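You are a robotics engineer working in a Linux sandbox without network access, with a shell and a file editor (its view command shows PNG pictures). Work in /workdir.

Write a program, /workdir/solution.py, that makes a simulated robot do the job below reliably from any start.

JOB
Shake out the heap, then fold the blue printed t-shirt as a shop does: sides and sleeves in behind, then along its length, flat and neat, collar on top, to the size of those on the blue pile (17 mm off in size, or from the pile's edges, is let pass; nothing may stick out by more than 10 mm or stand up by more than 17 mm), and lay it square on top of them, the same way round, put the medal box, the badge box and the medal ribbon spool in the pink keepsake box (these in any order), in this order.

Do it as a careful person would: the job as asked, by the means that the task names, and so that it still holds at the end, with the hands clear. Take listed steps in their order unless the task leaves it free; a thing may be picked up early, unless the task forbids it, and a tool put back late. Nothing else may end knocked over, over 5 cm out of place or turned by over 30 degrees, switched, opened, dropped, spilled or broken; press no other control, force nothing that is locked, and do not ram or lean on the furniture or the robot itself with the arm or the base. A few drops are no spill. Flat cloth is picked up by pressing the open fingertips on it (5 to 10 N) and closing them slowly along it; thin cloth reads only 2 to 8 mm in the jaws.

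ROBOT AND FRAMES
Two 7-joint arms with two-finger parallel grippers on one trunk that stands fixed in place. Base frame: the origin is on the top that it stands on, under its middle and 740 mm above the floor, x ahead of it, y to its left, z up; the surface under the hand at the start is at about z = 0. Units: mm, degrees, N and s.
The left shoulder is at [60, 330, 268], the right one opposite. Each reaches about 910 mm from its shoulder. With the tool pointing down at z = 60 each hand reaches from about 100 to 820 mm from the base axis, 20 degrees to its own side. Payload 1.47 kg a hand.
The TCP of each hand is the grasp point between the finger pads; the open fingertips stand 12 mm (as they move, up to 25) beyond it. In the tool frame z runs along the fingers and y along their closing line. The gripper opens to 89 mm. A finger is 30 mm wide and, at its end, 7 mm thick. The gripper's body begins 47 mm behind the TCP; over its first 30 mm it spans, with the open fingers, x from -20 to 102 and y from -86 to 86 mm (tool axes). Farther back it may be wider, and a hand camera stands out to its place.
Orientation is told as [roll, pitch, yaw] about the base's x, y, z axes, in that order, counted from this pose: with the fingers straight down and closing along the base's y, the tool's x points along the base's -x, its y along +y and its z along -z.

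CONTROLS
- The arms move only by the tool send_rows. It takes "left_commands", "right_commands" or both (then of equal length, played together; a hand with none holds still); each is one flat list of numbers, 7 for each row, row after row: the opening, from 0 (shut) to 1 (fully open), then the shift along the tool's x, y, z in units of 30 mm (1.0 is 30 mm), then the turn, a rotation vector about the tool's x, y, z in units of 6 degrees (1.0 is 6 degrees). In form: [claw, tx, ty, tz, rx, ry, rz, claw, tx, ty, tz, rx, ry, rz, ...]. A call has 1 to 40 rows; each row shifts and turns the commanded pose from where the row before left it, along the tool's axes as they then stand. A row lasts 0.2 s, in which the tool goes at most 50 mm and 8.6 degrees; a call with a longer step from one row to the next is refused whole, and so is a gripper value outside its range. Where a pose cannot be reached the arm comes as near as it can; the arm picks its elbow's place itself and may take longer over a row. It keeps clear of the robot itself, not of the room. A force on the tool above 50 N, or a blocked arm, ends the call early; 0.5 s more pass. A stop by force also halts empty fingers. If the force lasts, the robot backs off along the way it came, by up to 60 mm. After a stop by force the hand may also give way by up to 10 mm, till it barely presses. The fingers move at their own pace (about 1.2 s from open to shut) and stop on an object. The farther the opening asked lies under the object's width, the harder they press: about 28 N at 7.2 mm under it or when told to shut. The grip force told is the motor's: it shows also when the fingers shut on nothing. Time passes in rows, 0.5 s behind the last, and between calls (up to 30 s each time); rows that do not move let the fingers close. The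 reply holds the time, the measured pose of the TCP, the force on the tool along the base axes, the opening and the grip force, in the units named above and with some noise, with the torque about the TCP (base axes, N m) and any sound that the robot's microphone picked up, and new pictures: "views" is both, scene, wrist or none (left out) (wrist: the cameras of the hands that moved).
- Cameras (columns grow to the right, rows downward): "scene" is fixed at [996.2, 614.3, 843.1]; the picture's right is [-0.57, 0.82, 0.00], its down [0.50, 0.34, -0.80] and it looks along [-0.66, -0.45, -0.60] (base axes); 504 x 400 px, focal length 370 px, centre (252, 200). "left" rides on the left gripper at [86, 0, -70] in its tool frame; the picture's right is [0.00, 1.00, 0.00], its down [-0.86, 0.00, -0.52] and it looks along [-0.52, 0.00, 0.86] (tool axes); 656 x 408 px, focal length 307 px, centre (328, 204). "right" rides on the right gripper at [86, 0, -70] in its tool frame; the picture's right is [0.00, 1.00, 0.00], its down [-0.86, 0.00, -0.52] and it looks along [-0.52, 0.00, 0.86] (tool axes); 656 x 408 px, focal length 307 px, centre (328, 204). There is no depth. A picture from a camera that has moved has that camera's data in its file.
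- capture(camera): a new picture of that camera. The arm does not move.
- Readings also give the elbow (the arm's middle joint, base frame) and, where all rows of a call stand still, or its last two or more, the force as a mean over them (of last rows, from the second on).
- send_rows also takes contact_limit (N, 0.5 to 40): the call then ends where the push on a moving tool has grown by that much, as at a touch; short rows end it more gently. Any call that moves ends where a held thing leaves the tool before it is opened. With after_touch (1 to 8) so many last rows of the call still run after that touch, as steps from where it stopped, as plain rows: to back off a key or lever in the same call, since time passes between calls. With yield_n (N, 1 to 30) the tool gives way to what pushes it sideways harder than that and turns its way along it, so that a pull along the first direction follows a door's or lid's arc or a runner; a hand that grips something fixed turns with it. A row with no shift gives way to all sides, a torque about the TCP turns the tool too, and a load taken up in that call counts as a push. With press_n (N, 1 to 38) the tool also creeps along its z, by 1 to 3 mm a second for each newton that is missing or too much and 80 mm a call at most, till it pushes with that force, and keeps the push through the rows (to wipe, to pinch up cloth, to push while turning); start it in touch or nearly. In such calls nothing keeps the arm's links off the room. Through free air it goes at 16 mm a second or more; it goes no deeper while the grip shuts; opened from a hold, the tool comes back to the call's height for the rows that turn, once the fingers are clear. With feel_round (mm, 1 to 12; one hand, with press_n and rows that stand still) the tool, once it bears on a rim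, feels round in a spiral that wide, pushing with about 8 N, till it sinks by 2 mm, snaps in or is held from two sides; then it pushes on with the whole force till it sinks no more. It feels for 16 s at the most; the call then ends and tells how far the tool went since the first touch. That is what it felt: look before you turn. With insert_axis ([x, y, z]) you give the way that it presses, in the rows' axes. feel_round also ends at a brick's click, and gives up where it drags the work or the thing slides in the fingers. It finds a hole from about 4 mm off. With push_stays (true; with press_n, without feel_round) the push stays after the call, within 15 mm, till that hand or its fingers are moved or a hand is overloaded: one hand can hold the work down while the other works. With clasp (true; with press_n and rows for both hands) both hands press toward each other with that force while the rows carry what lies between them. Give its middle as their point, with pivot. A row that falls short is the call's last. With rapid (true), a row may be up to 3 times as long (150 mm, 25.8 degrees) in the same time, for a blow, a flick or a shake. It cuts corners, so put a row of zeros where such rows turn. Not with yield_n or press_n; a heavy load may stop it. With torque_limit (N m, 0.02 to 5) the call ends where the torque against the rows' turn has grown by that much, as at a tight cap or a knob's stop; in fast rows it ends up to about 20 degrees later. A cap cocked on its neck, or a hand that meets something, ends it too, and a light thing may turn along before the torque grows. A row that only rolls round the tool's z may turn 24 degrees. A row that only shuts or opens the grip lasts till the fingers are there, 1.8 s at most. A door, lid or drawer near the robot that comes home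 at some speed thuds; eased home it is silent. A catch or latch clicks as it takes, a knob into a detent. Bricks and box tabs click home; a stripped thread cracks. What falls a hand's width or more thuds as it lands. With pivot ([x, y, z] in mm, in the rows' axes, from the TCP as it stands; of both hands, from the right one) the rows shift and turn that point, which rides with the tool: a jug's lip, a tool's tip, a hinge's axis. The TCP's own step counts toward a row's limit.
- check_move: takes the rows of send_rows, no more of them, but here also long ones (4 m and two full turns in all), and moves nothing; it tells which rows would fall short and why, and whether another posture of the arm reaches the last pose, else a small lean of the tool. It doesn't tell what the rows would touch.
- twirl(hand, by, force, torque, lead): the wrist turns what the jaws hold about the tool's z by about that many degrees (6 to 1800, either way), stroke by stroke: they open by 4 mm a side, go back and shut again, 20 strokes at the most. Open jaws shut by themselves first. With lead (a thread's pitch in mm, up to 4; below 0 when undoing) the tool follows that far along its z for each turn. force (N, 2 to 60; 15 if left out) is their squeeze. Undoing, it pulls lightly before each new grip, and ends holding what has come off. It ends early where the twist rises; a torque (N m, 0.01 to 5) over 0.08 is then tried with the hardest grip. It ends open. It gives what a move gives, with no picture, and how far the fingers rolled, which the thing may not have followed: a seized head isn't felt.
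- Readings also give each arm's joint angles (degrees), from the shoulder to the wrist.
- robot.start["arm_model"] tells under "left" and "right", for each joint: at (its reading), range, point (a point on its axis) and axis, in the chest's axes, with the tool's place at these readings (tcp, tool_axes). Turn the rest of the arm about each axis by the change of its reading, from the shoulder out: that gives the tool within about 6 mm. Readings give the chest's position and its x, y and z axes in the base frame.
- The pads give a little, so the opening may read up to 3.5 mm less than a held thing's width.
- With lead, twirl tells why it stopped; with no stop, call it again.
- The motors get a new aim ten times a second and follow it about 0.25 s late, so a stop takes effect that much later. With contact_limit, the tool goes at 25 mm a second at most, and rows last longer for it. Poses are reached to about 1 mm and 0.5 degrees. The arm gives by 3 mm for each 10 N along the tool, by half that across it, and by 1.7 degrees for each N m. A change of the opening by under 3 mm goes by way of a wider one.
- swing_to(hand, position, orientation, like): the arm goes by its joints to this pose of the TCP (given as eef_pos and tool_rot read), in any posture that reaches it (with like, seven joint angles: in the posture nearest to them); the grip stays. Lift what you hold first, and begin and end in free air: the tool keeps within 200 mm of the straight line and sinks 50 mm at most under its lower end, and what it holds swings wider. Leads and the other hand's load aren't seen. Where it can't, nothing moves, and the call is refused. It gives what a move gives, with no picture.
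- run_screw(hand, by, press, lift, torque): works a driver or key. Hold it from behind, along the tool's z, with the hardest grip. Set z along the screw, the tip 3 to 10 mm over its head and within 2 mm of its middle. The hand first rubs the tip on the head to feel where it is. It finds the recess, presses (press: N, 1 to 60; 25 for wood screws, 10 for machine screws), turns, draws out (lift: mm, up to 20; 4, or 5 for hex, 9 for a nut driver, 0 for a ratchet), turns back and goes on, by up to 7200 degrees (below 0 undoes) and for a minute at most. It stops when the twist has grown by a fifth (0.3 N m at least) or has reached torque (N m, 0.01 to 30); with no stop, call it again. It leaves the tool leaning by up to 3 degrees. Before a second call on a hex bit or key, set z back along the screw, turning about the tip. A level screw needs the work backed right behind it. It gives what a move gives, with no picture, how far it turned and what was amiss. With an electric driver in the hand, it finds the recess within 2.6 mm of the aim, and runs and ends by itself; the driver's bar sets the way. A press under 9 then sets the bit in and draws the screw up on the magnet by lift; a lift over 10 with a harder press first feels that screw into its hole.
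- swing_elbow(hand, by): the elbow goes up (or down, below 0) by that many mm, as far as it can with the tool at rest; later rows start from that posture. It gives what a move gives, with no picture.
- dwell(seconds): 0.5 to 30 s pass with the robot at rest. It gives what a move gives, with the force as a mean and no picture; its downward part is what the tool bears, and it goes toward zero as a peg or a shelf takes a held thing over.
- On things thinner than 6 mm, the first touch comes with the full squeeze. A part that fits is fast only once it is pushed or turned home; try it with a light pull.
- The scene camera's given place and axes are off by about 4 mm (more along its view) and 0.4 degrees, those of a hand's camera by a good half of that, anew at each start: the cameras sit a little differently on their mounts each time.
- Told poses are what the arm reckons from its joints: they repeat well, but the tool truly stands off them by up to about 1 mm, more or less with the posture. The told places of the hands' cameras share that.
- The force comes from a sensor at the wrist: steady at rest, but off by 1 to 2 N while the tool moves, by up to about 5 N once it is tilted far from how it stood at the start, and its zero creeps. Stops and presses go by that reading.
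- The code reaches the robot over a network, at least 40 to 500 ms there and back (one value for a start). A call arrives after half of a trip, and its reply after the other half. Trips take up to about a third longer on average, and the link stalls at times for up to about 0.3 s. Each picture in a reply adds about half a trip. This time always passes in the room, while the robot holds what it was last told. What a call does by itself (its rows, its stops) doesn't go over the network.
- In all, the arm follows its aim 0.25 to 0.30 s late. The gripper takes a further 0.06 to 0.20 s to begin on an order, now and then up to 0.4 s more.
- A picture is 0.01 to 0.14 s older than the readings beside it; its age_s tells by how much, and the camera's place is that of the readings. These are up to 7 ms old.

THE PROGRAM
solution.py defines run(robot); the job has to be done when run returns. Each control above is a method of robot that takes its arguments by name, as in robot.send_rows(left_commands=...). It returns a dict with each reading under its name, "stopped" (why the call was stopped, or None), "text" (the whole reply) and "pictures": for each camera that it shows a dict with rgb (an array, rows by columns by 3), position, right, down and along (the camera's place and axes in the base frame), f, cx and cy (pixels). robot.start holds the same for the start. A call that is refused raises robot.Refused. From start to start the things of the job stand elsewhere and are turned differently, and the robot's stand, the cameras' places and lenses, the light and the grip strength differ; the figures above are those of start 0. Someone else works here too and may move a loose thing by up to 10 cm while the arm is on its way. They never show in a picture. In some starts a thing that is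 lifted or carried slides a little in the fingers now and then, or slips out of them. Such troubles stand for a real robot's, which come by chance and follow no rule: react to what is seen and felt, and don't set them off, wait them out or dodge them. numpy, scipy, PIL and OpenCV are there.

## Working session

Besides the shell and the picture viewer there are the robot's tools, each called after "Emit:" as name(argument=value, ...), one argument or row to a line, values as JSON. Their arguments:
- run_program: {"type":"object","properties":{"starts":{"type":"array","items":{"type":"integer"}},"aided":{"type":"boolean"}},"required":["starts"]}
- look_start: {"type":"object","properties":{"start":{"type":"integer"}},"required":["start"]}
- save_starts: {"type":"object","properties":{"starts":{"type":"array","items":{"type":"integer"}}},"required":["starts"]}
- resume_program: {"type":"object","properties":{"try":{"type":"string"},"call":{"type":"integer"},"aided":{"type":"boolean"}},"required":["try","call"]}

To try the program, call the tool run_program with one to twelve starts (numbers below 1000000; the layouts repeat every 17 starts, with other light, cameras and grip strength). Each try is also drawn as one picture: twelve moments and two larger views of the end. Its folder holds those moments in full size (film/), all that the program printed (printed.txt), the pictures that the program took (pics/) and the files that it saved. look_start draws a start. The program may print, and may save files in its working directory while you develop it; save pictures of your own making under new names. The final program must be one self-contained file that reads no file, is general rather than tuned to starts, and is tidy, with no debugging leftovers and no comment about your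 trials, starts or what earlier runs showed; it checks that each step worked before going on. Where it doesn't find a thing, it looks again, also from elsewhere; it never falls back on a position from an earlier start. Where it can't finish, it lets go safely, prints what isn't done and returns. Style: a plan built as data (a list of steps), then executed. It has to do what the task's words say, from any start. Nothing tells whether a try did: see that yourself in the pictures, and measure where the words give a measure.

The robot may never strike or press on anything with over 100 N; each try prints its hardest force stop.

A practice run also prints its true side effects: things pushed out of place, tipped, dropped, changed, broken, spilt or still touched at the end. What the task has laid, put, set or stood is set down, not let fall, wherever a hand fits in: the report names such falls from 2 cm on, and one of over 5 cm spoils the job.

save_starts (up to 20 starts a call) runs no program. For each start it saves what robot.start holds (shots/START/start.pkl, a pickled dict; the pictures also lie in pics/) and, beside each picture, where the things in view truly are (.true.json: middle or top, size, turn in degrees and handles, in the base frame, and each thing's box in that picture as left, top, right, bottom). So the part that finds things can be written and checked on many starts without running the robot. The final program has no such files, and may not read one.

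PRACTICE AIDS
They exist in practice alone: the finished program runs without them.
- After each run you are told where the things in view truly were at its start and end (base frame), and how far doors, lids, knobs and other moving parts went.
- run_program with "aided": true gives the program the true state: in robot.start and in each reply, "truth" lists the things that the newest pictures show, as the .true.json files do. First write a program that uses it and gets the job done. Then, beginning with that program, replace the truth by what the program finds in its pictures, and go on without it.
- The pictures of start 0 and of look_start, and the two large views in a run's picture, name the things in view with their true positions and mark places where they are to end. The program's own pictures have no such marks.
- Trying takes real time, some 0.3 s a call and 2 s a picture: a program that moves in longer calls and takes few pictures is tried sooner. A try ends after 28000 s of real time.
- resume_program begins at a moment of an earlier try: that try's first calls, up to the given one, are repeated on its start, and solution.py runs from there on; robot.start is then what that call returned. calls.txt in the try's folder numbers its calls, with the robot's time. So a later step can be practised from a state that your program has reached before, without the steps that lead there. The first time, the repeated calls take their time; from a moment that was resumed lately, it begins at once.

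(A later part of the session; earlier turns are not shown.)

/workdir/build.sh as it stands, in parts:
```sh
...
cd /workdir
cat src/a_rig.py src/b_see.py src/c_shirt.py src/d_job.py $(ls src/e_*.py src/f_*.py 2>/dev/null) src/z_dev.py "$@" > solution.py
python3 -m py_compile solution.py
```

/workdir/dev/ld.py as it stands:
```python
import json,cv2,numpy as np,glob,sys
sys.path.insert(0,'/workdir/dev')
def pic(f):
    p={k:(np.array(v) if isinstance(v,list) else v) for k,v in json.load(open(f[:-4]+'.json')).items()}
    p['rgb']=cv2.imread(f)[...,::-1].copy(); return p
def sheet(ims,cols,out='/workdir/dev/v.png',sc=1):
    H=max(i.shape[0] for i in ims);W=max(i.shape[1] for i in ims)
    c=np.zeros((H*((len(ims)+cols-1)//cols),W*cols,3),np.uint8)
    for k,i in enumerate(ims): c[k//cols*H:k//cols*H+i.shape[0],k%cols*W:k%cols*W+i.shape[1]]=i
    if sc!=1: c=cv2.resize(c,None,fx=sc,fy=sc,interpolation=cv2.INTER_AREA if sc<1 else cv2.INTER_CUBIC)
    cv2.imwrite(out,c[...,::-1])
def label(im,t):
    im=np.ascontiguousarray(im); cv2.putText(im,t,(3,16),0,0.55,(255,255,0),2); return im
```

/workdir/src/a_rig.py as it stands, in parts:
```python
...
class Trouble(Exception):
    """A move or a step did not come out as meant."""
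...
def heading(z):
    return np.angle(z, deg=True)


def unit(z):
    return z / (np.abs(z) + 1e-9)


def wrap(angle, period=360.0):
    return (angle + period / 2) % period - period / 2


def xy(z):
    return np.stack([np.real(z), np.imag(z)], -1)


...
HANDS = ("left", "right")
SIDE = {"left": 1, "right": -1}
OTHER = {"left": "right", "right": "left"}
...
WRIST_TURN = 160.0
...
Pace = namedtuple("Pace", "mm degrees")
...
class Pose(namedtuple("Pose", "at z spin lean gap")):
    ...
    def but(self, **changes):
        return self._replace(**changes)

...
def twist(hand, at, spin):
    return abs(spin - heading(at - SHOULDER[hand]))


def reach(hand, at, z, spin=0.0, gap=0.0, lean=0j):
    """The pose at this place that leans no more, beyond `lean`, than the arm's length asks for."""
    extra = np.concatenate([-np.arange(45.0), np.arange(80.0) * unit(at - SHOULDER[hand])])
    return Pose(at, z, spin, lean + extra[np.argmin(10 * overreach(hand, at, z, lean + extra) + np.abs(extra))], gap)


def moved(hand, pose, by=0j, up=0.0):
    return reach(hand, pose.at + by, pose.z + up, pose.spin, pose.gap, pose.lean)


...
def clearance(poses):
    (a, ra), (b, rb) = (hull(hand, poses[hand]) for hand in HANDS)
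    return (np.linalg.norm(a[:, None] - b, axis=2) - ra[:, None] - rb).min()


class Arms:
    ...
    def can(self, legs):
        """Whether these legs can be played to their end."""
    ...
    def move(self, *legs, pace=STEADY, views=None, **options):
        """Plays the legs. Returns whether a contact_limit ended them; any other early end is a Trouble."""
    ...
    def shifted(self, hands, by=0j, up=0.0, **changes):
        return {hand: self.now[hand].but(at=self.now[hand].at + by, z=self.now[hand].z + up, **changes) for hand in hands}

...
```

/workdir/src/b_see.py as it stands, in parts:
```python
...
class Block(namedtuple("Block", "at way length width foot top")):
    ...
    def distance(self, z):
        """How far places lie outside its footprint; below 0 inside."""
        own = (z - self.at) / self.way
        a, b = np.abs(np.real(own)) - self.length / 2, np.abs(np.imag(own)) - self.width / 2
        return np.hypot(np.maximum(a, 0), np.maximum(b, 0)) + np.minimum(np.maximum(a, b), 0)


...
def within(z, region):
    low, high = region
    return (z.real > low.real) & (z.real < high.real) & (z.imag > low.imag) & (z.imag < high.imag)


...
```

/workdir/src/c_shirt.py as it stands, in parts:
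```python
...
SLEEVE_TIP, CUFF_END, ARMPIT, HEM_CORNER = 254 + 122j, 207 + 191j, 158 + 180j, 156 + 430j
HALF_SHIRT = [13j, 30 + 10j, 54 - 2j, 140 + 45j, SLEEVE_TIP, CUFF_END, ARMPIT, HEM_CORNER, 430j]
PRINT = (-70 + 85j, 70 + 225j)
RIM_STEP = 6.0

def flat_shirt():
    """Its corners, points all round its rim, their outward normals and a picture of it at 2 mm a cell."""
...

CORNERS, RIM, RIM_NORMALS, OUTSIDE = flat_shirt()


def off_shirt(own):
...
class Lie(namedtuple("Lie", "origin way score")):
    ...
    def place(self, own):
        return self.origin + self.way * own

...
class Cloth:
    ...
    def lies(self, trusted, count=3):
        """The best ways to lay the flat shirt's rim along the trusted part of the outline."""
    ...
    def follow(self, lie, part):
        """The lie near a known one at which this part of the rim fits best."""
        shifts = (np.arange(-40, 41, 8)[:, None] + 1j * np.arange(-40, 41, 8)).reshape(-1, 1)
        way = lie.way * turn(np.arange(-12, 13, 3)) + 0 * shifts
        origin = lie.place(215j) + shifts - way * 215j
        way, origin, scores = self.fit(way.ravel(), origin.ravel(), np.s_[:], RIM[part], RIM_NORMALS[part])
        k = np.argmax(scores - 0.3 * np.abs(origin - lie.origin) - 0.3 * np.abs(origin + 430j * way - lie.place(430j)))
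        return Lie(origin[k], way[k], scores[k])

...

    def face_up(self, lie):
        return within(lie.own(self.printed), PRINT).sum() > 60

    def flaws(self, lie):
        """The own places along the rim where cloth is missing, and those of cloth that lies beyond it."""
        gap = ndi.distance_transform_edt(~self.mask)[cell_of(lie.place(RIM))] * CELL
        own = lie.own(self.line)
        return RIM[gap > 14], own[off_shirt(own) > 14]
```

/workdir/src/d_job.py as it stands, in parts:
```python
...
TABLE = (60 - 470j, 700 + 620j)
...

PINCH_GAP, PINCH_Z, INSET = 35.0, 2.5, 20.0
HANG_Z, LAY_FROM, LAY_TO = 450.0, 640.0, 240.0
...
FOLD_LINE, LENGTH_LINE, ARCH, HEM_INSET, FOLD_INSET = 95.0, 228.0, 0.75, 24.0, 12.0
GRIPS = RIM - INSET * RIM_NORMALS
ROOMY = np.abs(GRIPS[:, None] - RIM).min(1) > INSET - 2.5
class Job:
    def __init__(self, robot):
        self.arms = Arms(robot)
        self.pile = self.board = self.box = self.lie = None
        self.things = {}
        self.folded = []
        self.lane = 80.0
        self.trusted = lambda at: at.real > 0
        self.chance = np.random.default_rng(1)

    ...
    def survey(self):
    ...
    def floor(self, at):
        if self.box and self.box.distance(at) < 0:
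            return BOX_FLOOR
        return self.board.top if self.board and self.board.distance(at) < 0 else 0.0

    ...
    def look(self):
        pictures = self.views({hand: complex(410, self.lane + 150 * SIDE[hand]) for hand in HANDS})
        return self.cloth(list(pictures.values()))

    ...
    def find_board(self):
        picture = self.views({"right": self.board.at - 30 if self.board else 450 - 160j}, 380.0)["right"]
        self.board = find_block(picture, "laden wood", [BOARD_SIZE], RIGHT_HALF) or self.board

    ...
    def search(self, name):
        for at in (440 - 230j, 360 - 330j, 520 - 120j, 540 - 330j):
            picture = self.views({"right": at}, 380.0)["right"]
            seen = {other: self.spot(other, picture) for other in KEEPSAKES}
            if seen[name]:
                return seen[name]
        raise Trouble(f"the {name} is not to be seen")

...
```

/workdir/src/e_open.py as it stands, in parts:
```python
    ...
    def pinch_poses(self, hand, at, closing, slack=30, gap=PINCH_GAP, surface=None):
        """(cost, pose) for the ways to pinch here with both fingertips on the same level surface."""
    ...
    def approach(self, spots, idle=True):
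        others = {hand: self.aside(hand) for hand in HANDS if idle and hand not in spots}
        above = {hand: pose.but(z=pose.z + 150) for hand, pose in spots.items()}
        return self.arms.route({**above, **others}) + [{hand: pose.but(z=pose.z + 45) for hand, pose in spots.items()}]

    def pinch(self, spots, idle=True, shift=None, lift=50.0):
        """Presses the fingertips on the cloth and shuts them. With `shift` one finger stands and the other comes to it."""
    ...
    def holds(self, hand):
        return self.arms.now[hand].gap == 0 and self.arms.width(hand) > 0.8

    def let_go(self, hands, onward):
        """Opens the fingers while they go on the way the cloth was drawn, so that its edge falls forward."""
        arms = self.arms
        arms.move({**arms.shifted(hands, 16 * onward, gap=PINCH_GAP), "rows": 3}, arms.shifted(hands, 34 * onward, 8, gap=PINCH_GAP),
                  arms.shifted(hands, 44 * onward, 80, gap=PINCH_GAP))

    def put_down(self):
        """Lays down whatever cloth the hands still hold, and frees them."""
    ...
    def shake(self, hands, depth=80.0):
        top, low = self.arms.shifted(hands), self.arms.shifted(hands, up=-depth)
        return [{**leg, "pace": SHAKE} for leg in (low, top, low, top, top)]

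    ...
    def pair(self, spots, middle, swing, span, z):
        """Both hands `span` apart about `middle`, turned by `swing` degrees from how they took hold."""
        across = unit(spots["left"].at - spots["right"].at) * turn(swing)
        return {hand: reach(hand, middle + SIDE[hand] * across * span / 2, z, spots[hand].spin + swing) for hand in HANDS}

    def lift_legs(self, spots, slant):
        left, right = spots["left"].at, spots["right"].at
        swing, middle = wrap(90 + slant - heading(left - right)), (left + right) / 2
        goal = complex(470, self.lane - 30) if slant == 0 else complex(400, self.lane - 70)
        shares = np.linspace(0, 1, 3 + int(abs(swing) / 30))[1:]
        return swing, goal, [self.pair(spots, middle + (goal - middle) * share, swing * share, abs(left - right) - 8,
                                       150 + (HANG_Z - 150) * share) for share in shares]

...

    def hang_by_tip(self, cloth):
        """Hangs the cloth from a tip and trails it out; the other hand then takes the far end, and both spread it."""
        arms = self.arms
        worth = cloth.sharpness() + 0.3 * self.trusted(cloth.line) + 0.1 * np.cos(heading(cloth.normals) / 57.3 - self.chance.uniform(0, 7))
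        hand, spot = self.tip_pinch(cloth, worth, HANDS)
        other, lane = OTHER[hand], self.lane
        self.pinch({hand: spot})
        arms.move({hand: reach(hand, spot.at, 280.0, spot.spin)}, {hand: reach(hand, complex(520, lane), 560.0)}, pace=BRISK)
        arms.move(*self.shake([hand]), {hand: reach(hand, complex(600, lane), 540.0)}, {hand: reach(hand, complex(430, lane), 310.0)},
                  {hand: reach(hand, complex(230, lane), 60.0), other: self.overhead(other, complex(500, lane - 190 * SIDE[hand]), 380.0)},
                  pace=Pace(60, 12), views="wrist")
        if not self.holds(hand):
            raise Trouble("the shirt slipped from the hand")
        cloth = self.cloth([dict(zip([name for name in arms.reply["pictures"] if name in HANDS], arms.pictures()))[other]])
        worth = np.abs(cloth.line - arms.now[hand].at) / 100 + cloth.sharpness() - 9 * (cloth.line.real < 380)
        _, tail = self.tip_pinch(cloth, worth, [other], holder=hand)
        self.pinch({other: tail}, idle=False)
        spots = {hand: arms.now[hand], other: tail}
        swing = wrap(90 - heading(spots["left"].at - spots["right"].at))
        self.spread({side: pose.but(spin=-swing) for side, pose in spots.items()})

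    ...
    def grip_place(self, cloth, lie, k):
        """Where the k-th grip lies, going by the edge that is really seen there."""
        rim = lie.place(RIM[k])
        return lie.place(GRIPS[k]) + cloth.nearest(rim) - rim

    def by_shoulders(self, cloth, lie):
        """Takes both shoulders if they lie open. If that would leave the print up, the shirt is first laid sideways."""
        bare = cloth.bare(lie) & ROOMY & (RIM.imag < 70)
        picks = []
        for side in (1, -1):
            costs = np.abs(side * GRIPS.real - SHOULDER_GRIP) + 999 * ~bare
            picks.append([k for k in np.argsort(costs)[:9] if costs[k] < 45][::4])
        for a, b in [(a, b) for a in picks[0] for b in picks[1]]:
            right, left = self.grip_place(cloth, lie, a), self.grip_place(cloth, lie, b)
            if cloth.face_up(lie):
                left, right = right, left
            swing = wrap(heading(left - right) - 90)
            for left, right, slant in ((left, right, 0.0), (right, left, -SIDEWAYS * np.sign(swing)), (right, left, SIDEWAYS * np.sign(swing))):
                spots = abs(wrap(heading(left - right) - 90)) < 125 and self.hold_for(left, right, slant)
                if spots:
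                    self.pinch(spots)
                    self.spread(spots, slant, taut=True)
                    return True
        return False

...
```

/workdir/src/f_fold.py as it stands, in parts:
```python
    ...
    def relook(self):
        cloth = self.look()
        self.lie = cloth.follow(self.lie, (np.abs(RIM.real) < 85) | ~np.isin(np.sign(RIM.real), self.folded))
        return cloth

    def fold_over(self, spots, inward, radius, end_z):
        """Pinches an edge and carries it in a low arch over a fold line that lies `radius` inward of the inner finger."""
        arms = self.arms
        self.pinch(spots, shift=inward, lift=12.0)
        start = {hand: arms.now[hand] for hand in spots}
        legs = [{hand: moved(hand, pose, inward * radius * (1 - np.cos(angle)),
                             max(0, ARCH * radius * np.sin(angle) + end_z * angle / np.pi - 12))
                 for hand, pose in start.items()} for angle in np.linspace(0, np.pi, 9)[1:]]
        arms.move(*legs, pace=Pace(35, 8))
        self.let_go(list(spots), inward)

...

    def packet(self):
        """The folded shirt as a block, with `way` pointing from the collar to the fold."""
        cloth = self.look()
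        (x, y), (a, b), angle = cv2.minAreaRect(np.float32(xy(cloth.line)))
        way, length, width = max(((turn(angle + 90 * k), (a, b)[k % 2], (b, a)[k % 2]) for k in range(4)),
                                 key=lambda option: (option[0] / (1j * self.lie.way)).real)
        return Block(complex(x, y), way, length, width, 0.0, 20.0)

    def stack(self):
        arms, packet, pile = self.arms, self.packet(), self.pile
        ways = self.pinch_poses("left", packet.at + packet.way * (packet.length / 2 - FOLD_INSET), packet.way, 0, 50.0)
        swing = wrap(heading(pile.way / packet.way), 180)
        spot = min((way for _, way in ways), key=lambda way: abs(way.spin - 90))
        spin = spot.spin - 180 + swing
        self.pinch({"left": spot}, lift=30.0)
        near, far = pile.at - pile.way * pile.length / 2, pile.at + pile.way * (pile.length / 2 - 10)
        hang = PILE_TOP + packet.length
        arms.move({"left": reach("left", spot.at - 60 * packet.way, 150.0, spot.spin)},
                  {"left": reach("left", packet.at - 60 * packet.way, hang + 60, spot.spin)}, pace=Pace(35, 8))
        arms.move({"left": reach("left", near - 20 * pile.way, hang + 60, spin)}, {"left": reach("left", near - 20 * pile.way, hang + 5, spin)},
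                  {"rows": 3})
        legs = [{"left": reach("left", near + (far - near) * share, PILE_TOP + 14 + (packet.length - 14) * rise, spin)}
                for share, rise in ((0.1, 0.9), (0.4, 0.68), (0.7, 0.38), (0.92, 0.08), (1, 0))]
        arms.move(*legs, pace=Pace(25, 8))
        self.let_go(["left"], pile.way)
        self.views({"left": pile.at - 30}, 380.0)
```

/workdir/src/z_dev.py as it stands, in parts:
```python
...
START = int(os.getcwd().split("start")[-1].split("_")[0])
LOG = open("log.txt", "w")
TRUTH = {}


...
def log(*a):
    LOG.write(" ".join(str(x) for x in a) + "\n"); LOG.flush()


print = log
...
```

View /workdir/dev/v.png

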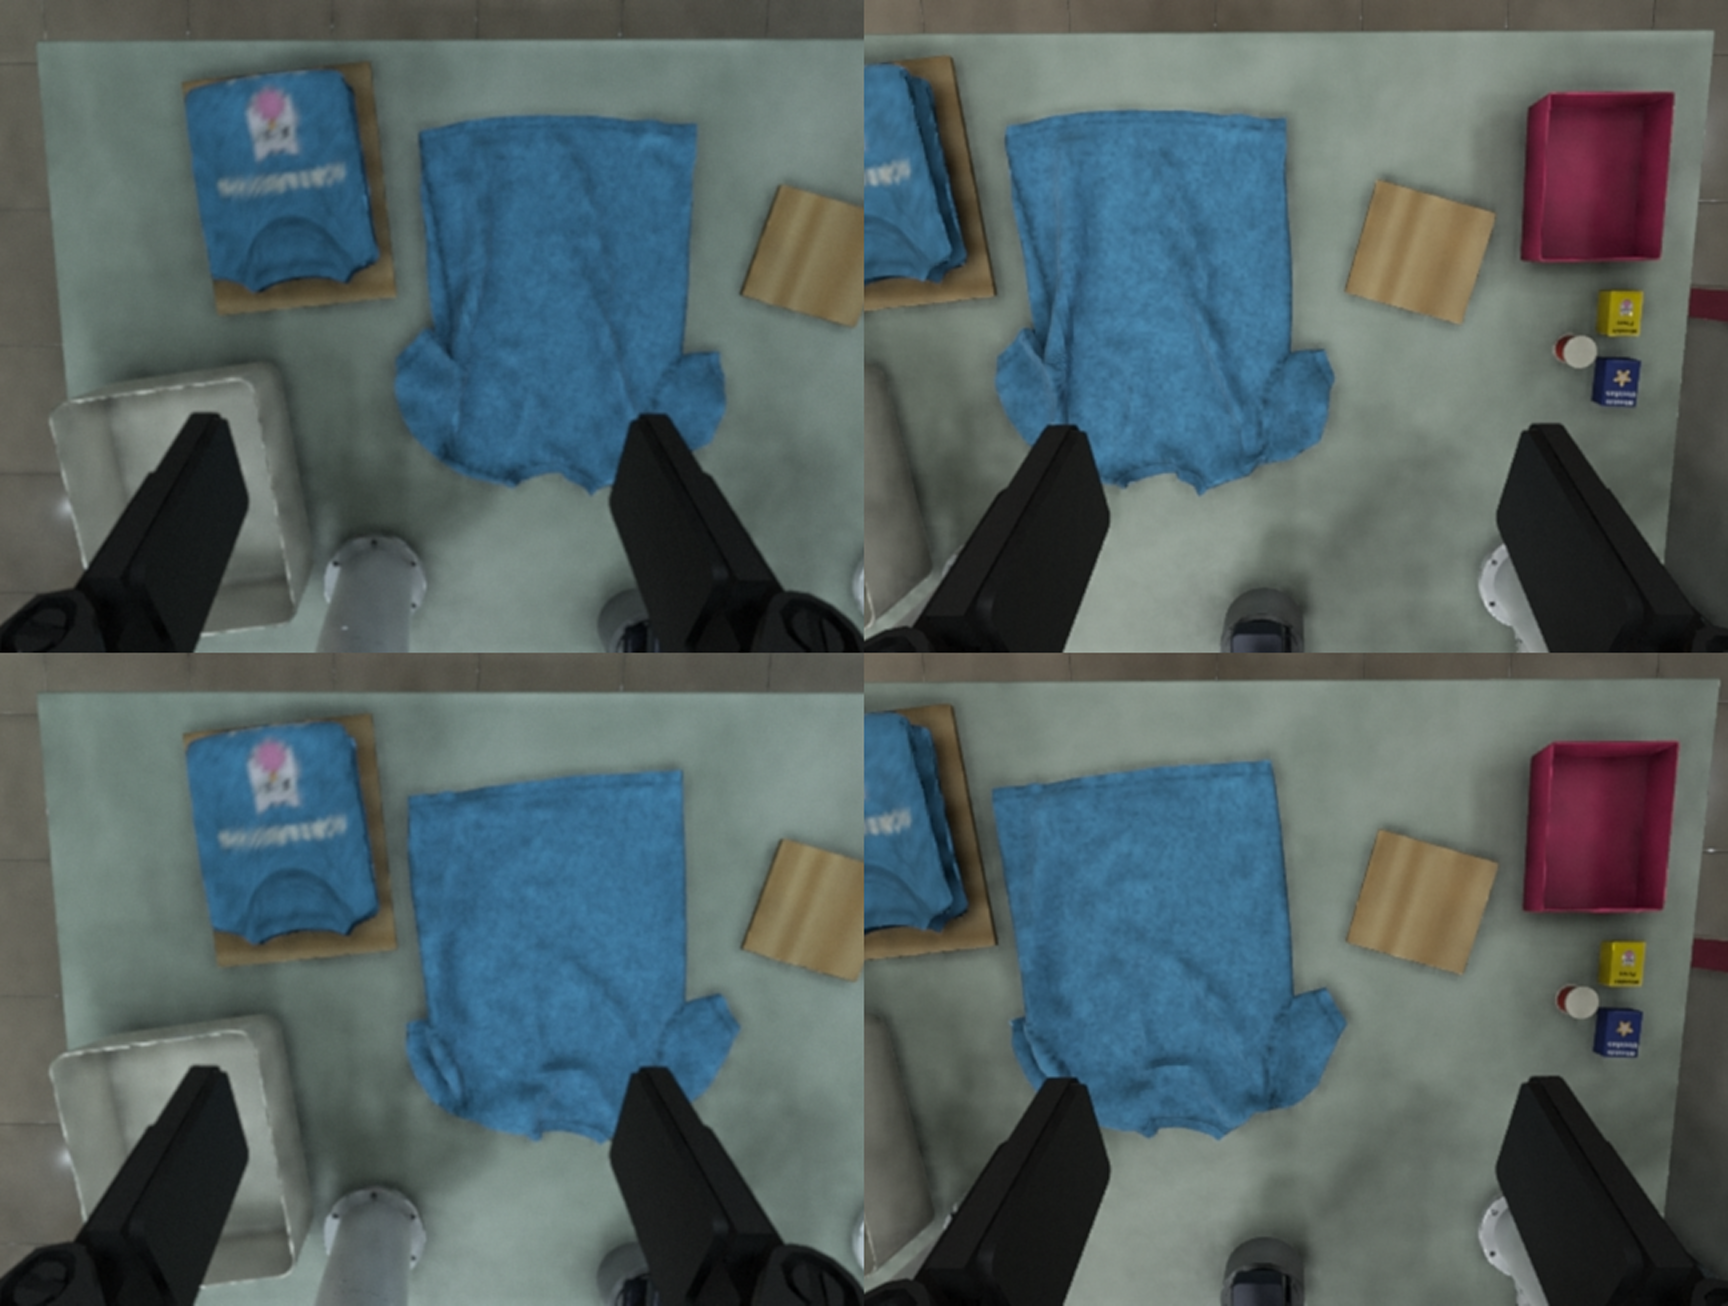

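View /workdir/runs/010_start4/film.png

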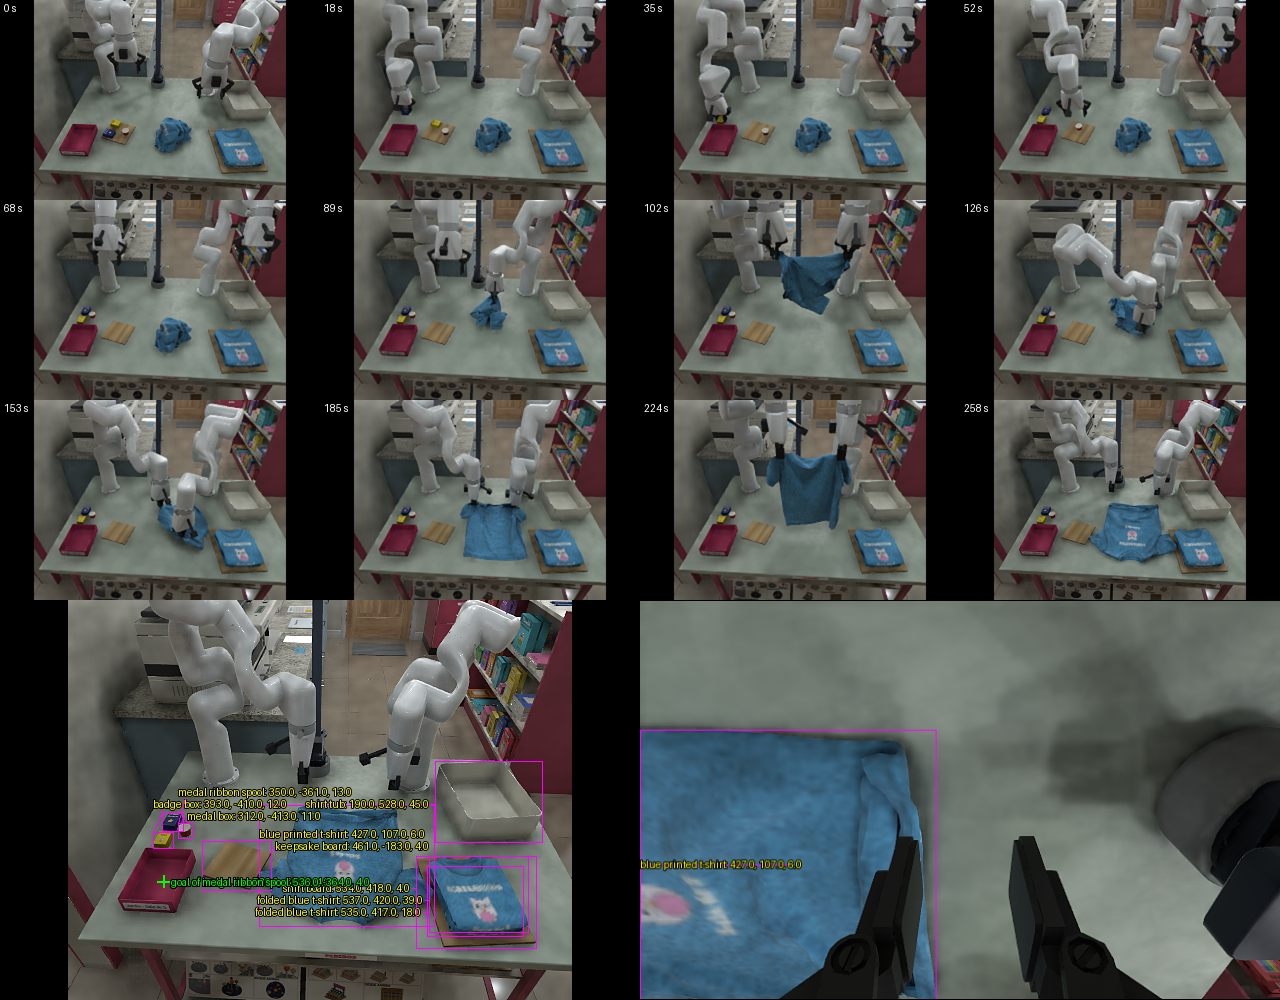

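```bash
cd /workdir
cp -r src src_v1
grep "pinch:" runs/010_start4/log.txt | cut -c1-150 | sed -n 5,16p
python3 - <<'EOF'
import re,glob,numpy as np,json
H=[];S=[];L=[]
for f in glob.glob('/workdir/runs/010_*/log.txt'):
    for l in open(f):
        m=re.search(r'own (\[\[.*\]\]) neck (\[.*?\])',l)
        if m:
            o=np.array(json.loads(m[1]));n=np.array(json.loads(m[2]))
            H.append(np.linalg.norm(o[0]-o[1]));S.append(np.linalg.norm(o[2]-o[3]));L.append(np.linalg.norm((o[0]+o[1])/2-n))
print(np.sort(H)[-12:].round(),np.sort(S)[-8:].round(),np.sort(L)[-8:].round())
EOF
```

```text
  #36 pinch:788 t92 w383 |r [384,29,28] F[0,0,4] g35.2 e204 
  #37 pinch:794 t94 w417 |r [383,28,76] F[0,0,0] g6.0 e176 
  #46 pinch:788 t119 w676 |l [312,215,28] F[0,0,1] g35.2 e62 |r [468,157,27] F[0,0,4] g34.8 e273 
  #47 pinch:794 t126 w768 |l [313,216,79] F[0,0,0] g4.4 e2 |r [469,157,76] F[0,0,0] g3.6 e265 
  #56 pinch:788 t147 w929 |l [513,149,29] F[0,0,0] g34.4 e215 |r [293,31,28] F[0,0,0] g34.8 e138 
  #57 pinch:794 t153 w991 |l [513,149,79] F[0,0,0] g2.4 e187 |r [293,32,79] F[0,0,0] g4.4 e114 
  #64 pinch:788 t172 w1144 |l [244,221,31] F[0,0,0] g35.2 e-1 |r [228,-14,29] F[0,0,1] g34.8 e98 
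  #65 pinch:794 t175 w1196 |l [244,221,81] F[0,0,0] g2.4 e-64 |r [229,-15,79] F[0,0,0] g2.8 e66 
  #72 pinch:788 t194 w1386 |l [238,232,31] F[0,0,1] g35.2 e0 |r [223,3,29] F[0,0,0] g34.8 e102 
  #73 pinch:794 t200 w1473 |l [238,233,81] F[0,0,-1] g4.0 e-68 |r [223,4,79] F[0,0,-1] g3.6 e73 
  #80 pinch:788 t218 w1612 |l [236,215,31] F[0,0,1] g34.8 e-12 |r [231,-18,30] F[0,0,0] g35.2 e98 
  #81 pinch:794 t221 w1656 |l [236,215,82] F[0,0,0] g4.0 e-76 |r [231,-18,79] F[0,0,0] g2.8 e66 
[292. 294. 295. 296. 296. 298. 298. 299. 300. 302. 316. 316.] [448. 449. 450. 453. 464. 465. 470. 481.] [396. 401. 402. 402. 405. 407. 412. 412.]
```

```bash
cd /workdir && python3 - <<'EOF'
import re
s=open('src/c_shirt.py').read()
s=s.replace('''PRINT = (-70 + 85j, 70 + 225j)
''','''MIDDLE, PRINT, LOW_PRINT = 215j, (-70 + 85j, 70 + 235j), (-55 + 195j, 55 + 240j)
''')
s=s.replace('''CORNERS, RIM, RIM_NORMALS, OUTSIDE = flat_shirt()
''','''CORNERS, RIM, RIM_NORMALS, OUTSIDE = flat_shirt()
NECK, HEM = (np.abs(RIM.real) < 66) & (RIM.imag < 40), (np.abs(RIM.real) < 125) & (RIM.imag > 425)
''')
s=s.replace("lie.place(215j) + shifts - way * 215j","lie.place(MIDDLE) + shifts - way * MIDDLE")
s=s.replace('''    def face_up(self, lie):
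        return within(lie.own(self.printed), PRINT).sum() > 60
''','''    def gaps(self, lie):
        """For each point of the rim, how far from it the outline passes."""
        return cKDTree(xy(self.line)).query(xy(lie.place(RIM)))[0]

    def extent(self, lie, side, v, band=8.0):
        """How far the cloth reaches out on one side of the middle line, at `v` from the neck."""
        own = lie.own(self.line)
        return (side * own.real)[np.abs(own.imag - v) < band].max(initial=0)

    def face_up(self, lie):
        own = lie.own(self.printed)
        return within(own, LOW_PRINT).sum() > 15 or (within(own, PRINT).sum() > 60 and self.bare(lie)[NECK].mean() > 0.4)
''')
open('src/c_shirt.py','w').write(s)

s=open('src/d_job.py').read()
a=s.index('PINCH_GAP, PINCH_Z'); b=s.index('GRIPS = RIM')
s=s[:a]+'''PINCH_GAP, PINCH_Z, INSET = 35.0, 2.5, 18.0
HANG_Z, LAY_TOWARD, LAY_AWAY = 450.0, (640.0, 240.0), (220.0, 610.0)
SHOULDER_GRIP, HEM_GRIP, WIDEST, ROUNDS = 125 + 57j, 138 + 412j, 540.0, 14
FOLD_LINE, LENGTH_LINE, ARCH, FOLD_INSET, FOLD_LEAN = 97.0, 228.0, 0.8, 12.0, 30.0
'''+s[b:]
s=s.replace('''        self.pile = self.board = self.box = self.lie = None
''','''        self.pile = self.board = self.box = self.lie = None
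        self.draws = 0
''')
open('src/d_job.py','w').write(s)

s=open('src/e_open.py').read()
a=s.index('    def lift_legs'); b=s.index('    def hang_by_tip')
s=s[:a]+'''    def lift_legs(self, spots):
        left, right = spots["left"].at, spots["right"].at
        swing, middle = wrap(90 - heading(left - right)), (left + right) / 2
        goal = complex(np.clip(middle.real, 400, 470), self.lane - 30)
        shares = np.linspace(0, 1, 3 + int(abs(swing) / 30))[1:]
        return swing, goal, [self.pair(spots, middle + (goal - middle) * share, swing * share, abs(left - right) - 8,
                                       150 + (HANG_Z - 150) * share) for share in shares]

    def lay_legs(self, spots, swing, span, lay):
        """The way down onto the table. `lay` is its direction, 1 or -1 along x, and the lane that it keeps to."""
        first, last = LAY_AWAY if lay.real > 0 else LAY_TOWARD
        last -= lay.real * 0.1 * max(0, span - 400)
        lane = min(lay.imag, 285 - span / 2)
        return [self.pair(spots, complex(first + (last - first) * share, lane), swing, span, z)
                for share, z in ((0, HANG_Z - 20), (0.45, 215.0), (0.85, 45.0), (1, 14.0))]

    def hold_for(self, left, right, lay):
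        """Poses in which the hands can pinch at these places, lift the cloth and lay it out; None if there are none."""
        across = 1j * unit(left - right)
        ways = [self.pinch_poses(hand, at, across, 45) for hand, at in zip(HANDS, (left, right))]
        options = sorted(((a + b, {"left": p, "right": q}) for a, p in ways[0][:5] for b, q in ways[1][:5]), key=lambda o: o[0])
        tries = 0
        for _, spots in options:
            if clearance(spots) < 10:
                continue
            swing, _, legs = self.lift_legs(spots)
            legs += self.lay_legs(spots, swing, abs(left - right), lay)
            if any(twist(hand, pose.at, pose.spin) > WRIST_TURN or clearance(leg) < 10 for leg in legs for hand, pose in leg.items()):
                continue
            if self.arms.can(self.approach(spots) + [spots] + legs):
                return spots
            tries += 1
            if tries == 2:
                break
        return None

    def spread(self, spots, lay, taut=False):
        """Lifts what both hands hold, draws it tight, shakes it and draws it down onto the table."""
        arms = self.arms
        swing, middle, lift = self.lift_legs(spots)
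        arms.move(*lift, pace=Pace(65, 12))
        span = abs(spots["left"].at - spots["right"].at) - 8
        if not taut:
            arms.move(self.pair(spots, middle, swing, min(WIDEST, span + 300), HANG_Z), pace=Pace(5, 8), contact_limit=3)
            span = abs(arms.now["left"].at - arms.now["right"].at) - 8
            arms.move(self.pair(spots, middle, swing, span, HANG_Z))
        arms.move(*self.shake(HANDS))
        if not all(self.holds(hand) for hand in HANDS):
            raise Trouble("the shirt slipped from a hand")
        arms.move(*self.lay_legs(spots, swing, span + 3, lay))
        end = arms.now["left"].at.real
        self.let_go(HANDS, lay.real)
        self.trusted = lambda at: (end - at.real) * lay.real > 45
        self.draws = 0

'''+s[b:]
s=s.replace("self.spread({side: pose.but(spin=-swing) for side, pose in spots.items()})","self.spread({side: pose.but(spin=-swing) for side, pose in spots.items()}, complex(-1, lane))")
a=s.index('    def by_shoulders')
s=s[:a]+'''    def pinchable(self, at):
        clear = np.min([solid.distance(at) for solid in (self.box, self.pile, *self.things.values())], 0) > 40
        return clear & within(at, TABLE) & (np.abs(self.board.distance(at)) > 22 if self.board else True)

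    def lay_for(self, cloth, lie, left, right, held):
        """The direction and the lane in which the shirt, held here about its own place `held`, comes to lie print down."""
        swing = unit(1j / (left - right))
        onward = np.sign(((lie.place(MIDDLE) - left) * swing).real) * (1 if cloth.face_up(lie) else -1)
        laid = (lie.place(RIM) - lie.place(held)) * swing
        laid = laid * (1 if laid.real.mean() * onward < 0 else -1 + 2j * laid.imag / laid)
        lanes = np.arange(100.0, -10.0, -5.0)
        room = [self.pile.distance(laid + complex((LAY_AWAY if onward > 0 else LAY_TOWARD)[1], lane)).min() for lane in lanes]
        return complex(onward, lanes[np.argmax(np.minimum(room, 0))])

    def hang_from(self, cloth, lie, a, b, taut):
        """Spreads the shirt from its grips a and b, if the hands can take them."""
        places = sorted((self.grip_place(cloth, lie, k) for k in (a, b)), key=lambda at: -at.imag)
        for left, right in (places, places[::-1]):
            lay = self.lay_for(cloth, lie, left, right, (GRIPS[a] + GRIPS[b]) / 2)
            spots = abs(wrap(heading(left - right) - 90)) < 110 and self.hold_for(left, right, lay)
            if spots:
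                self.pinch(spots)
                self.spread(spots, lay, taut)
                return True
        return False

    def by_end(self, cloth, lie):
        """Takes the hem's corners or the shoulders, if they lie open; rather the end that was not held last."""
        bare, gaps, free = cloth.bare(lie), cloth.gaps(lie), ROOMY & self.pinchable(lie.place(GRIPS))
        ends = [(HEM, RIM.imag > 395, HEM_GRIP, 6.0), (NECK, RIM.imag < 70, SHOULDER_GRIP, 2.0)]
        for middle, part, grip, weight in sorted(ends, key=lambda end: -self.trusted(lie.place(RIM[end[0]])).mean()):
            costs = [np.abs(GRIPS - ideal) + weight * np.maximum(gaps - 5, 0) + 999 * ~(part & free) for ideal in (grip, -np.conj(grip))]
            if bare[middle].mean() > 0.5 and max(cost.min() for cost in costs) < 80:
                if self.hang_from(cloth, lie, *(np.argmin(cost) for cost in costs), taut=middle is HEM and lie.score > 420):
                    return True
        return False

    def by_edge(self, cloth, lie):
        """Takes two points of the open edge from which the shirt will hang with the least of it doubled."""
        k = np.flatnonzero(cloth.bare(lie) & ROOMY & self.trusted(lie.place(RIM)) & self.pinchable(lie.place(GRIPS)))
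        a, b = (k[index] for index in np.triu_indices(len(k), 1))
        span, along = np.abs(GRIPS[b] - GRIPS[a]), unit(GRIPS[b] - GRIPS[a])
        corners = ((CORNERS - GRIPS[a, None]) / along[:, None]).imag
        doubled = np.minimum(corners.max(1, initial=0), -corners.min(1, initial=0))
        worth = (0.8 * np.minimum(span, 330) - doubled - 0.3 * np.abs(wrap(heading(lie.way * along) - 90, 180))
                 + self.chance.uniform(0, 12, len(a)) - 999 * (span < 150))
        for _ in range(10):
            if len(worth) == 0 or worth.max() < 30:
                break
            best = np.argmax(worth)
            if self.hang_from(cloth, lie, a[best], b[best], taut=lie.score > 420):
                return True
            worth[(np.abs(GRIPS[a] - GRIPS[a[best]]) < 20) & (np.abs(GRIPS[b] - GRIPS[b[best]]) < 20)] = -999
        return False

    def side_hold(self, cloth, lie, side, insets, legs_from):
        """Poses that pinch the sleeve and the hem's corner of one side, and from which `legs_from` them can be played."""
        ends = []
        for heights, inset in zip((sorted(range(115, 180, 15), key=lambda v: -cloth.extent(lie, side, v)), range(408, 320, -14)), insets):
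            ends.append([lie.place(complex(side * (cloth.extent(lie, side, v) - inset), v)) for v in heights])
        outer = "left" if (side * lie.way).imag > 0 else "right"
        for far in (outer, OTHER[outer]):
            spots = {}
            for hand, places in zip((OTHER[far], far), sorted(ends, key=lambda places: places[0].real)):
                ways = [pose for at in places for _, pose in self.pinch_poses(hand, at, lie.way, 0) if abs(pose.spin) < 90]
                spots.update({hand: pose for pose in ways[:1]})
            if len(spots) == 2 and self.arms.can(self.approach(spots) + [spots] + legs_from(spots)):
                return spots
        raise Trouble("the shirt's side cannot be pinched")

    def draw_aside(self, cloth, lie, side, distance):
        """Draws the shirt along the table by one side, which unrolls a sleeve that is tucked under on the other."""
        outward = side * lie.way

        def legs_from(spots):
            return [{hand: moved(hand, pose, outward * distance * share, self.floor(pose.at + outward * distance) + z - pose.z)
                     for hand, pose in spots.items()} for share, z in ((0.15, 26.0), (0.85, 26.0), (1, 12.0))]

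        spots = self.side_hold(cloth, lie, side, (24.0, INSET), legs_from)
        self.pinch(spots, lift=16.0)
        self.arms.move(*legs_from({hand: pose.but(gap=0.0) for hand, pose in spots.items()}), pace=Pace(25, 8))
        self.let_go(HANDS, 0.5 * outward)
        self.trusted = lambda at: at.real > 0
        self.draws += 1

    def body_flat(self, cloth, lie):
        bare, (_, beyond) = cloth.bare(lie), cloth.flaws(lie)
        return (lie.score > 380 and bare[NECK].mean() > 0.5 and bare[HEM].mean() > 0.7 and len(beyond) < 120
                and not cloth.face_up(lie) and abs(wrap(heading(lie.way) - 90, 180)) < 20)

    def unroll_sleeve(self, cloth, lie):
        """Draws the shirt aside if a sleeve is tucked in. Returns whether one was."""
        left = 1 if lie.way.imag > 0 else -1
        short = {side: SLEEVE_TIP.real - cloth.extent(lie, side, 135.0, 45.0) for side in (1, -1)}
        needed = {side: min(2 * short[side] + 15, 150.0) * (short[side] > 22) for side in short}
        grips = lie.place(left * (SLEEVE_TIP.real - 24) + np.array([125j, 408j - left * 92]))
        shifts = np.arange(-100.0, 200.0, 5.0)
        room = max(shift for shift in shifts[shifts <= 150 - lie.place(MIDDLE).imag]
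                   if self.pile.distance(grips + 1j * shift).min() > 55 and (grips + 1j * shift).imag.max() < 330)
        if needed[left] or needed[-left] > max(room, 0) + 15:
            self.draw_aside(cloth, lie, -left, max(needed[left], needed[-left] - room))
        elif needed[-left]:
            self.draw_aside(cloth, lie, left, max(needed[-left], min(room, 90 - lie.place(MIDDLE).imag)))
        return any(needed.values())

    def open_out(self):
        """Shakes the heap out till the shirt lies flat and print down, its length toward the robot."""
        self.find_board()
        weak = 3
        for _ in range(ROUNDS):
            try:
                cloth = self.look()
                lie = (cloth.lies(self.trusted) or [None])[0]
                if lie and self.body_flat(cloth, lie):
                    if self.draws >= 3 or not self.unroll_sleeve(cloth, lie):
                        self.lie = lie
                        return
                    continue
                weak = 0 if lie and lie.score > 380 else weak + 1
                if not (lie and lie.score > 230 and weak < 5 and (self.by_end(cloth, lie) or self.by_edge(cloth, lie))):
                    weak = 1
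                    self.hang_by_tip(cloth)
            except Trouble as trouble:
                print(f"opening the shirt out: {trouble}")
                self.put_down()
        raise Trouble("the shirt would not lie flat")
'''
open('src/e_open.py','w').write(s)

s=open('src/f_fold.py').read()
a=s.index('    def fold_over'); b=s.index('    def packet')
s=s[:a]+'''    def arch(self, spots, inward, line, end_z):
        """Legs that carry pinched cloth over a fold line, which goes through the place `line`."""
        legs = []
        for angle in np.linspace(0, np.pi, 9)[1:]:
            leg = {}
            for hand, pose in spots.items():
                radius = ((line - pose.at) / inward).real
                z = max(pose.z + 12, ARCH * radius * np.sin(angle) + end_z * angle / np.pi)
                leg[hand] = reach(hand, pose.at + inward * radius * (1 - np.cos(angle)), z, pose.spin, 0.0,
                                  pose.lean - inward * FOLD_LEAN * angle / np.pi)
            legs.append(leg)
        return legs

    def fold_over(self, spots, inward, line, end_z):
        arms = self.arms
        self.pinch(spots, shift=inward, lift=12.0)
        arms.move(*self.arch({hand: pose.but(at=pose.at + inward * pose.gap / 2) for hand, pose in spots.items()}, inward, line, end_z),
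                  pace=Pace(30, 8), views=DEVVIEWS)
        if not all(self.holds(hand) for hand in spots):
            raise Trouble("the cloth slipped from a hand")
        arms.move({**arms.shifted(spots, 6 * inward, gap=20.0), "rows": 3}, arms.shifted(spots, 30 * inward, 10, gap=20.0),
                  arms.shifted(spots, 50 * inward, 80, gap=20.0), views=DEVVIEWS)

    def fold_side(self, side):
        cloth, lie = self.relook(), self.lie
        inward, line = -side * lie.way, lie.place(side * FOLD_LINE)
        spots = self.side_hold(cloth, lie, side, (18.0, 8.0), lambda spots: self.arch(spots, inward, line, 14.0))
        self.fold_over(spots, inward, line, 14.0)
        self.folded.append(side)

    def fold_sides(self):
        left = 1 if self.lie.way.imag > 0 else -1
        for side in (left, -left):
            self.fold_side(side)

    def fold_length(self):
        cloth, lie = self.relook(), self.lie
        own = lie.own(cloth.line)
        hem = np.median(own.imag[(np.abs(own.real) < 70) & (own.imag > 215)])
        inward = -1j * lie.way
        across = lie.way * np.sign(lie.way.imag)
        spots = {}
        for hand in HANDS:
            ways = self.pinch_poses(hand, lie.place(complex(0, hem - 12)) + 64 * SIDE[hand] * across, inward, 0)
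            pose = min((way for _, way in ways), key=lambda way: abs(way.spin - 90 * SIDE[hand]))
            spots[hand] = pose.but(lean=-SIDE[hand] * 6 * across, z=pose.z + 1)
        self.fold_over(spots, inward, lie.place(1j * LENGTH_LINE), 24.0)

'''+s[b:]
s=s.replace('''        swing = wrap(heading(pile.way / packet.way), 180)
        spot = min((way for _, way in ways), key=lambda way: abs(way.spin - 90))
        spin = spot.spin - 180 + swing
''','''        spot = min((way for _, way in ways), key=lambda way: abs(way.spin - 90))
        spin = wrap(spot.spin + heading(-pile.way / packet.way))
''')
s=s.replace('''                  {"rows": 3})''','''                  {"rows": 3}, views=DEVVIEWS)''').replace("arms.move(*legs, pace=Pace(25, 8))","arms.move(*legs, pace=Pace(25, 8), views=DEVVIEWS)")
open('src/f_fold.py','w').write(s)
s=open('src/z_dev.py').read()
s=s.replace("TRUTH = {}","TRUTH = {}\nDEVVIEWS = 'both'")
open('src/z_dev.py','w').write(s)
EOF
cat > dev/e8.py <<'EOF'
ROUNDS = 6
@guarded
def run(robot):
    job = Job(robot); job.survey()
    if START == 3:
        job.trusted = lambda at: at.real > 290
    job.open_out(); job.fold_sides(); job.fold_length(); job.stack()
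    log(TRUTH.get("blue printed t-shirt"))
EOF
cat build.sh dev/mock.py; ./build.sh dev/e8.py; grep -n "^ *7[01]\b\|^ *4[78]\b" runs/010_start4/calls.txt runs/010_start3/calls.txt | cut -c1-150; grep "#7[01] " runs/010_start4/log.txt
```

```text
#!/bin/sh
cd /workdir
cat src/a_rig.py src/b_see.py src/c_shirt.py src/d_job.py $(ls src/e_*.py src/f_*.py 2>/dev/null) src/z_dev.py "$@" > solution.py
python3 -m py_compile solution.py
"""dry run: kinematic stand-in that replays stored pictures, to catch coding errors and over-long rows"""
import sys,os,pickle,runpy,numpy as np,json
sys.path.insert(0,'/workdir/dev')
from ld import pic
from base import orient,angles,Rot
class R:
    class Refused(Exception): pass
    def __init__(s,n,pics):
        s.start=pickle.load(open(f'/workdir/shots/{n}/start.pkl','rb'))
        s.start['truth']=json.load(open(f'/workdir/shots/{n}/pics/000_scene.true.json'))['things']
        s.r=dict(s.start); s.pics=pics; s.k=0
    def check_move(s,**k):
        for c in k.values(): assert len(c)<=280,len(c)
        return dict(text='every row is in reach')
    def send_rows(s,left_commands=None,right_commands=None,views=None,rapid=False,**k):
        r=dict(s.r); hs=[]
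        assert not (rapid and 'contact_limit' in k)
        if left_commands and right_commands: assert len(left_commands)==len(right_commands)
        for h,c in (('left',left_commands),('right',right_commands)):
            if not c: continue
            c=np.array(c).reshape(-1,7); assert len(c)<=40; hs.append(h)
            p=np.array(r[h+'_eef_pos']);Q=orient(*r[h+'_tool_rot'])
            for w in c:
                assert 0<=w[0]<=1 and np.linalg.norm(w[1:4])*30<=(150 if rapid else 50) and np.linalg.norm(w[4:])*6<=(25.8 if rapid else 8.6),w
                p=p+Q@w[1:4]*30;Q=Q@Rot.from_rotvec(np.radians(w[4:]*6)).as_matrix()
            r[h+'_eef_pos']=list(p);r[h+'_tool_rot']=list(angles(Q));r[h+'_gripper_width']=max(W,88.8*w[0]);n=len(c)
        r['time_s']=round(r['time_s']+.6+.2*n,1); r['pictures']={}
        if views:
            P=s.pics[min(s.k,len(s.pics)-1)]; s.k+=1; r['pictures']={h:P[h] for h in hs}
        s.r=r; return r
    def dwell(s,seconds): return s.r
if __name__=='__main__':
    n=int(sys.argv[1]); W=float(sys.argv[2]); os.makedirs(f'/tmp/runs/mock_start{n}',exist_ok=True)
    pics=[{h:pic(f'/workdir/{a}_{h}.png') for h in ('left','right')} for a in sys.argv[3:]]
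    os.chdir(f'/tmp/runs/mock_start{n}')
    r=R(n,pics); runpy.run_path('/workdir/solution.py')['run'](r); print('ok, robot time',r.r['time_s'])
runs/010_start4/calls.txt:47:47 126.4 s send_rows
runs/010_start4/calls.txt:48:48 129.0 s send_rows
runs/010_start4/calls.txt:70:70 190.1 s send_rows
runs/010_start4/calls.txt:71:71 191.1 s check_move
runs/010_start3/calls.txt:47:47 124.9 s send_rows
runs/010_start3/calls.txt:48:48 125.8 s check_move
runs/010_start3/calls.txt:70:70 191.1 s send_rows
runs/010_start3/calls.txt:71:71 195.6 s send_rows
  #70 look:639 t190 w1375 |l [400,261,475] F[0,0,0] g88.4 e-61 |r [400,-40,474] F[0,0,0] g88.8 e21 
  #71 check hold_for:868 every row is in reach
```

```bash
cd /workdir && python3 - <<'EOF'
s=open('src/e_open.py').read()
s=s.replace("laid = laid * (1 if laid.real.mean() * onward < 0 else -1 + 2j * laid.imag / laid)","laid = laid if laid.real.mean() * onward < 0 else -np.conj(laid)")
open('src/e_open.py','w').write(s)
s=open('dev/mock.py').read()
s=s.replace("        if views:\n","        if views=='wrist':\n")
open('dev/mock.py','w').write(s)
EOF
./build.sh dev/e8.py; R=runs/010_start4/pics; python3 dev/mock.py 4 3 $R/001 $R/001 $R/096 $R/096 $R/096 $R/096 $R/096 $R/096 dev/syn/strip dev/syn/pack; grep -v "^  #" /tmp/runs/mock_start4/log.txt | sed 's/own \[\[.*//' | cut -c1-170; ls runs/010_start3/pics | grep left.png | tr '\n' ' '
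```

```text
ok, robot time 3.0
Wed Dec 23 15:09:12 2026
Traceback (most recent call last):
  File "/workdir/solution.py", line 1205, in run
    fn(SPY)
    ~~^^^^^
  File "/workdir/solution.py", line 1259, in run
    job = Job(robot); job.survey()
                      ~~~~~~~~~~^^
  File "/workdir/solution.py", line 622, in survey
    room = [self.pile.distance(complex(LAY_TO - 50, lane) - 1j * RIM).min() for lane in lanes]
                                       ^^^^^^
NameError: name 'LAY_TO' is not defined

END t 3.0 wall 0
000_left.png 001_left.png 034_left.png 040_left.png 054_left.png 065_left.png 075_left.png 088_left.png 099_left.png 111_left.png 
```

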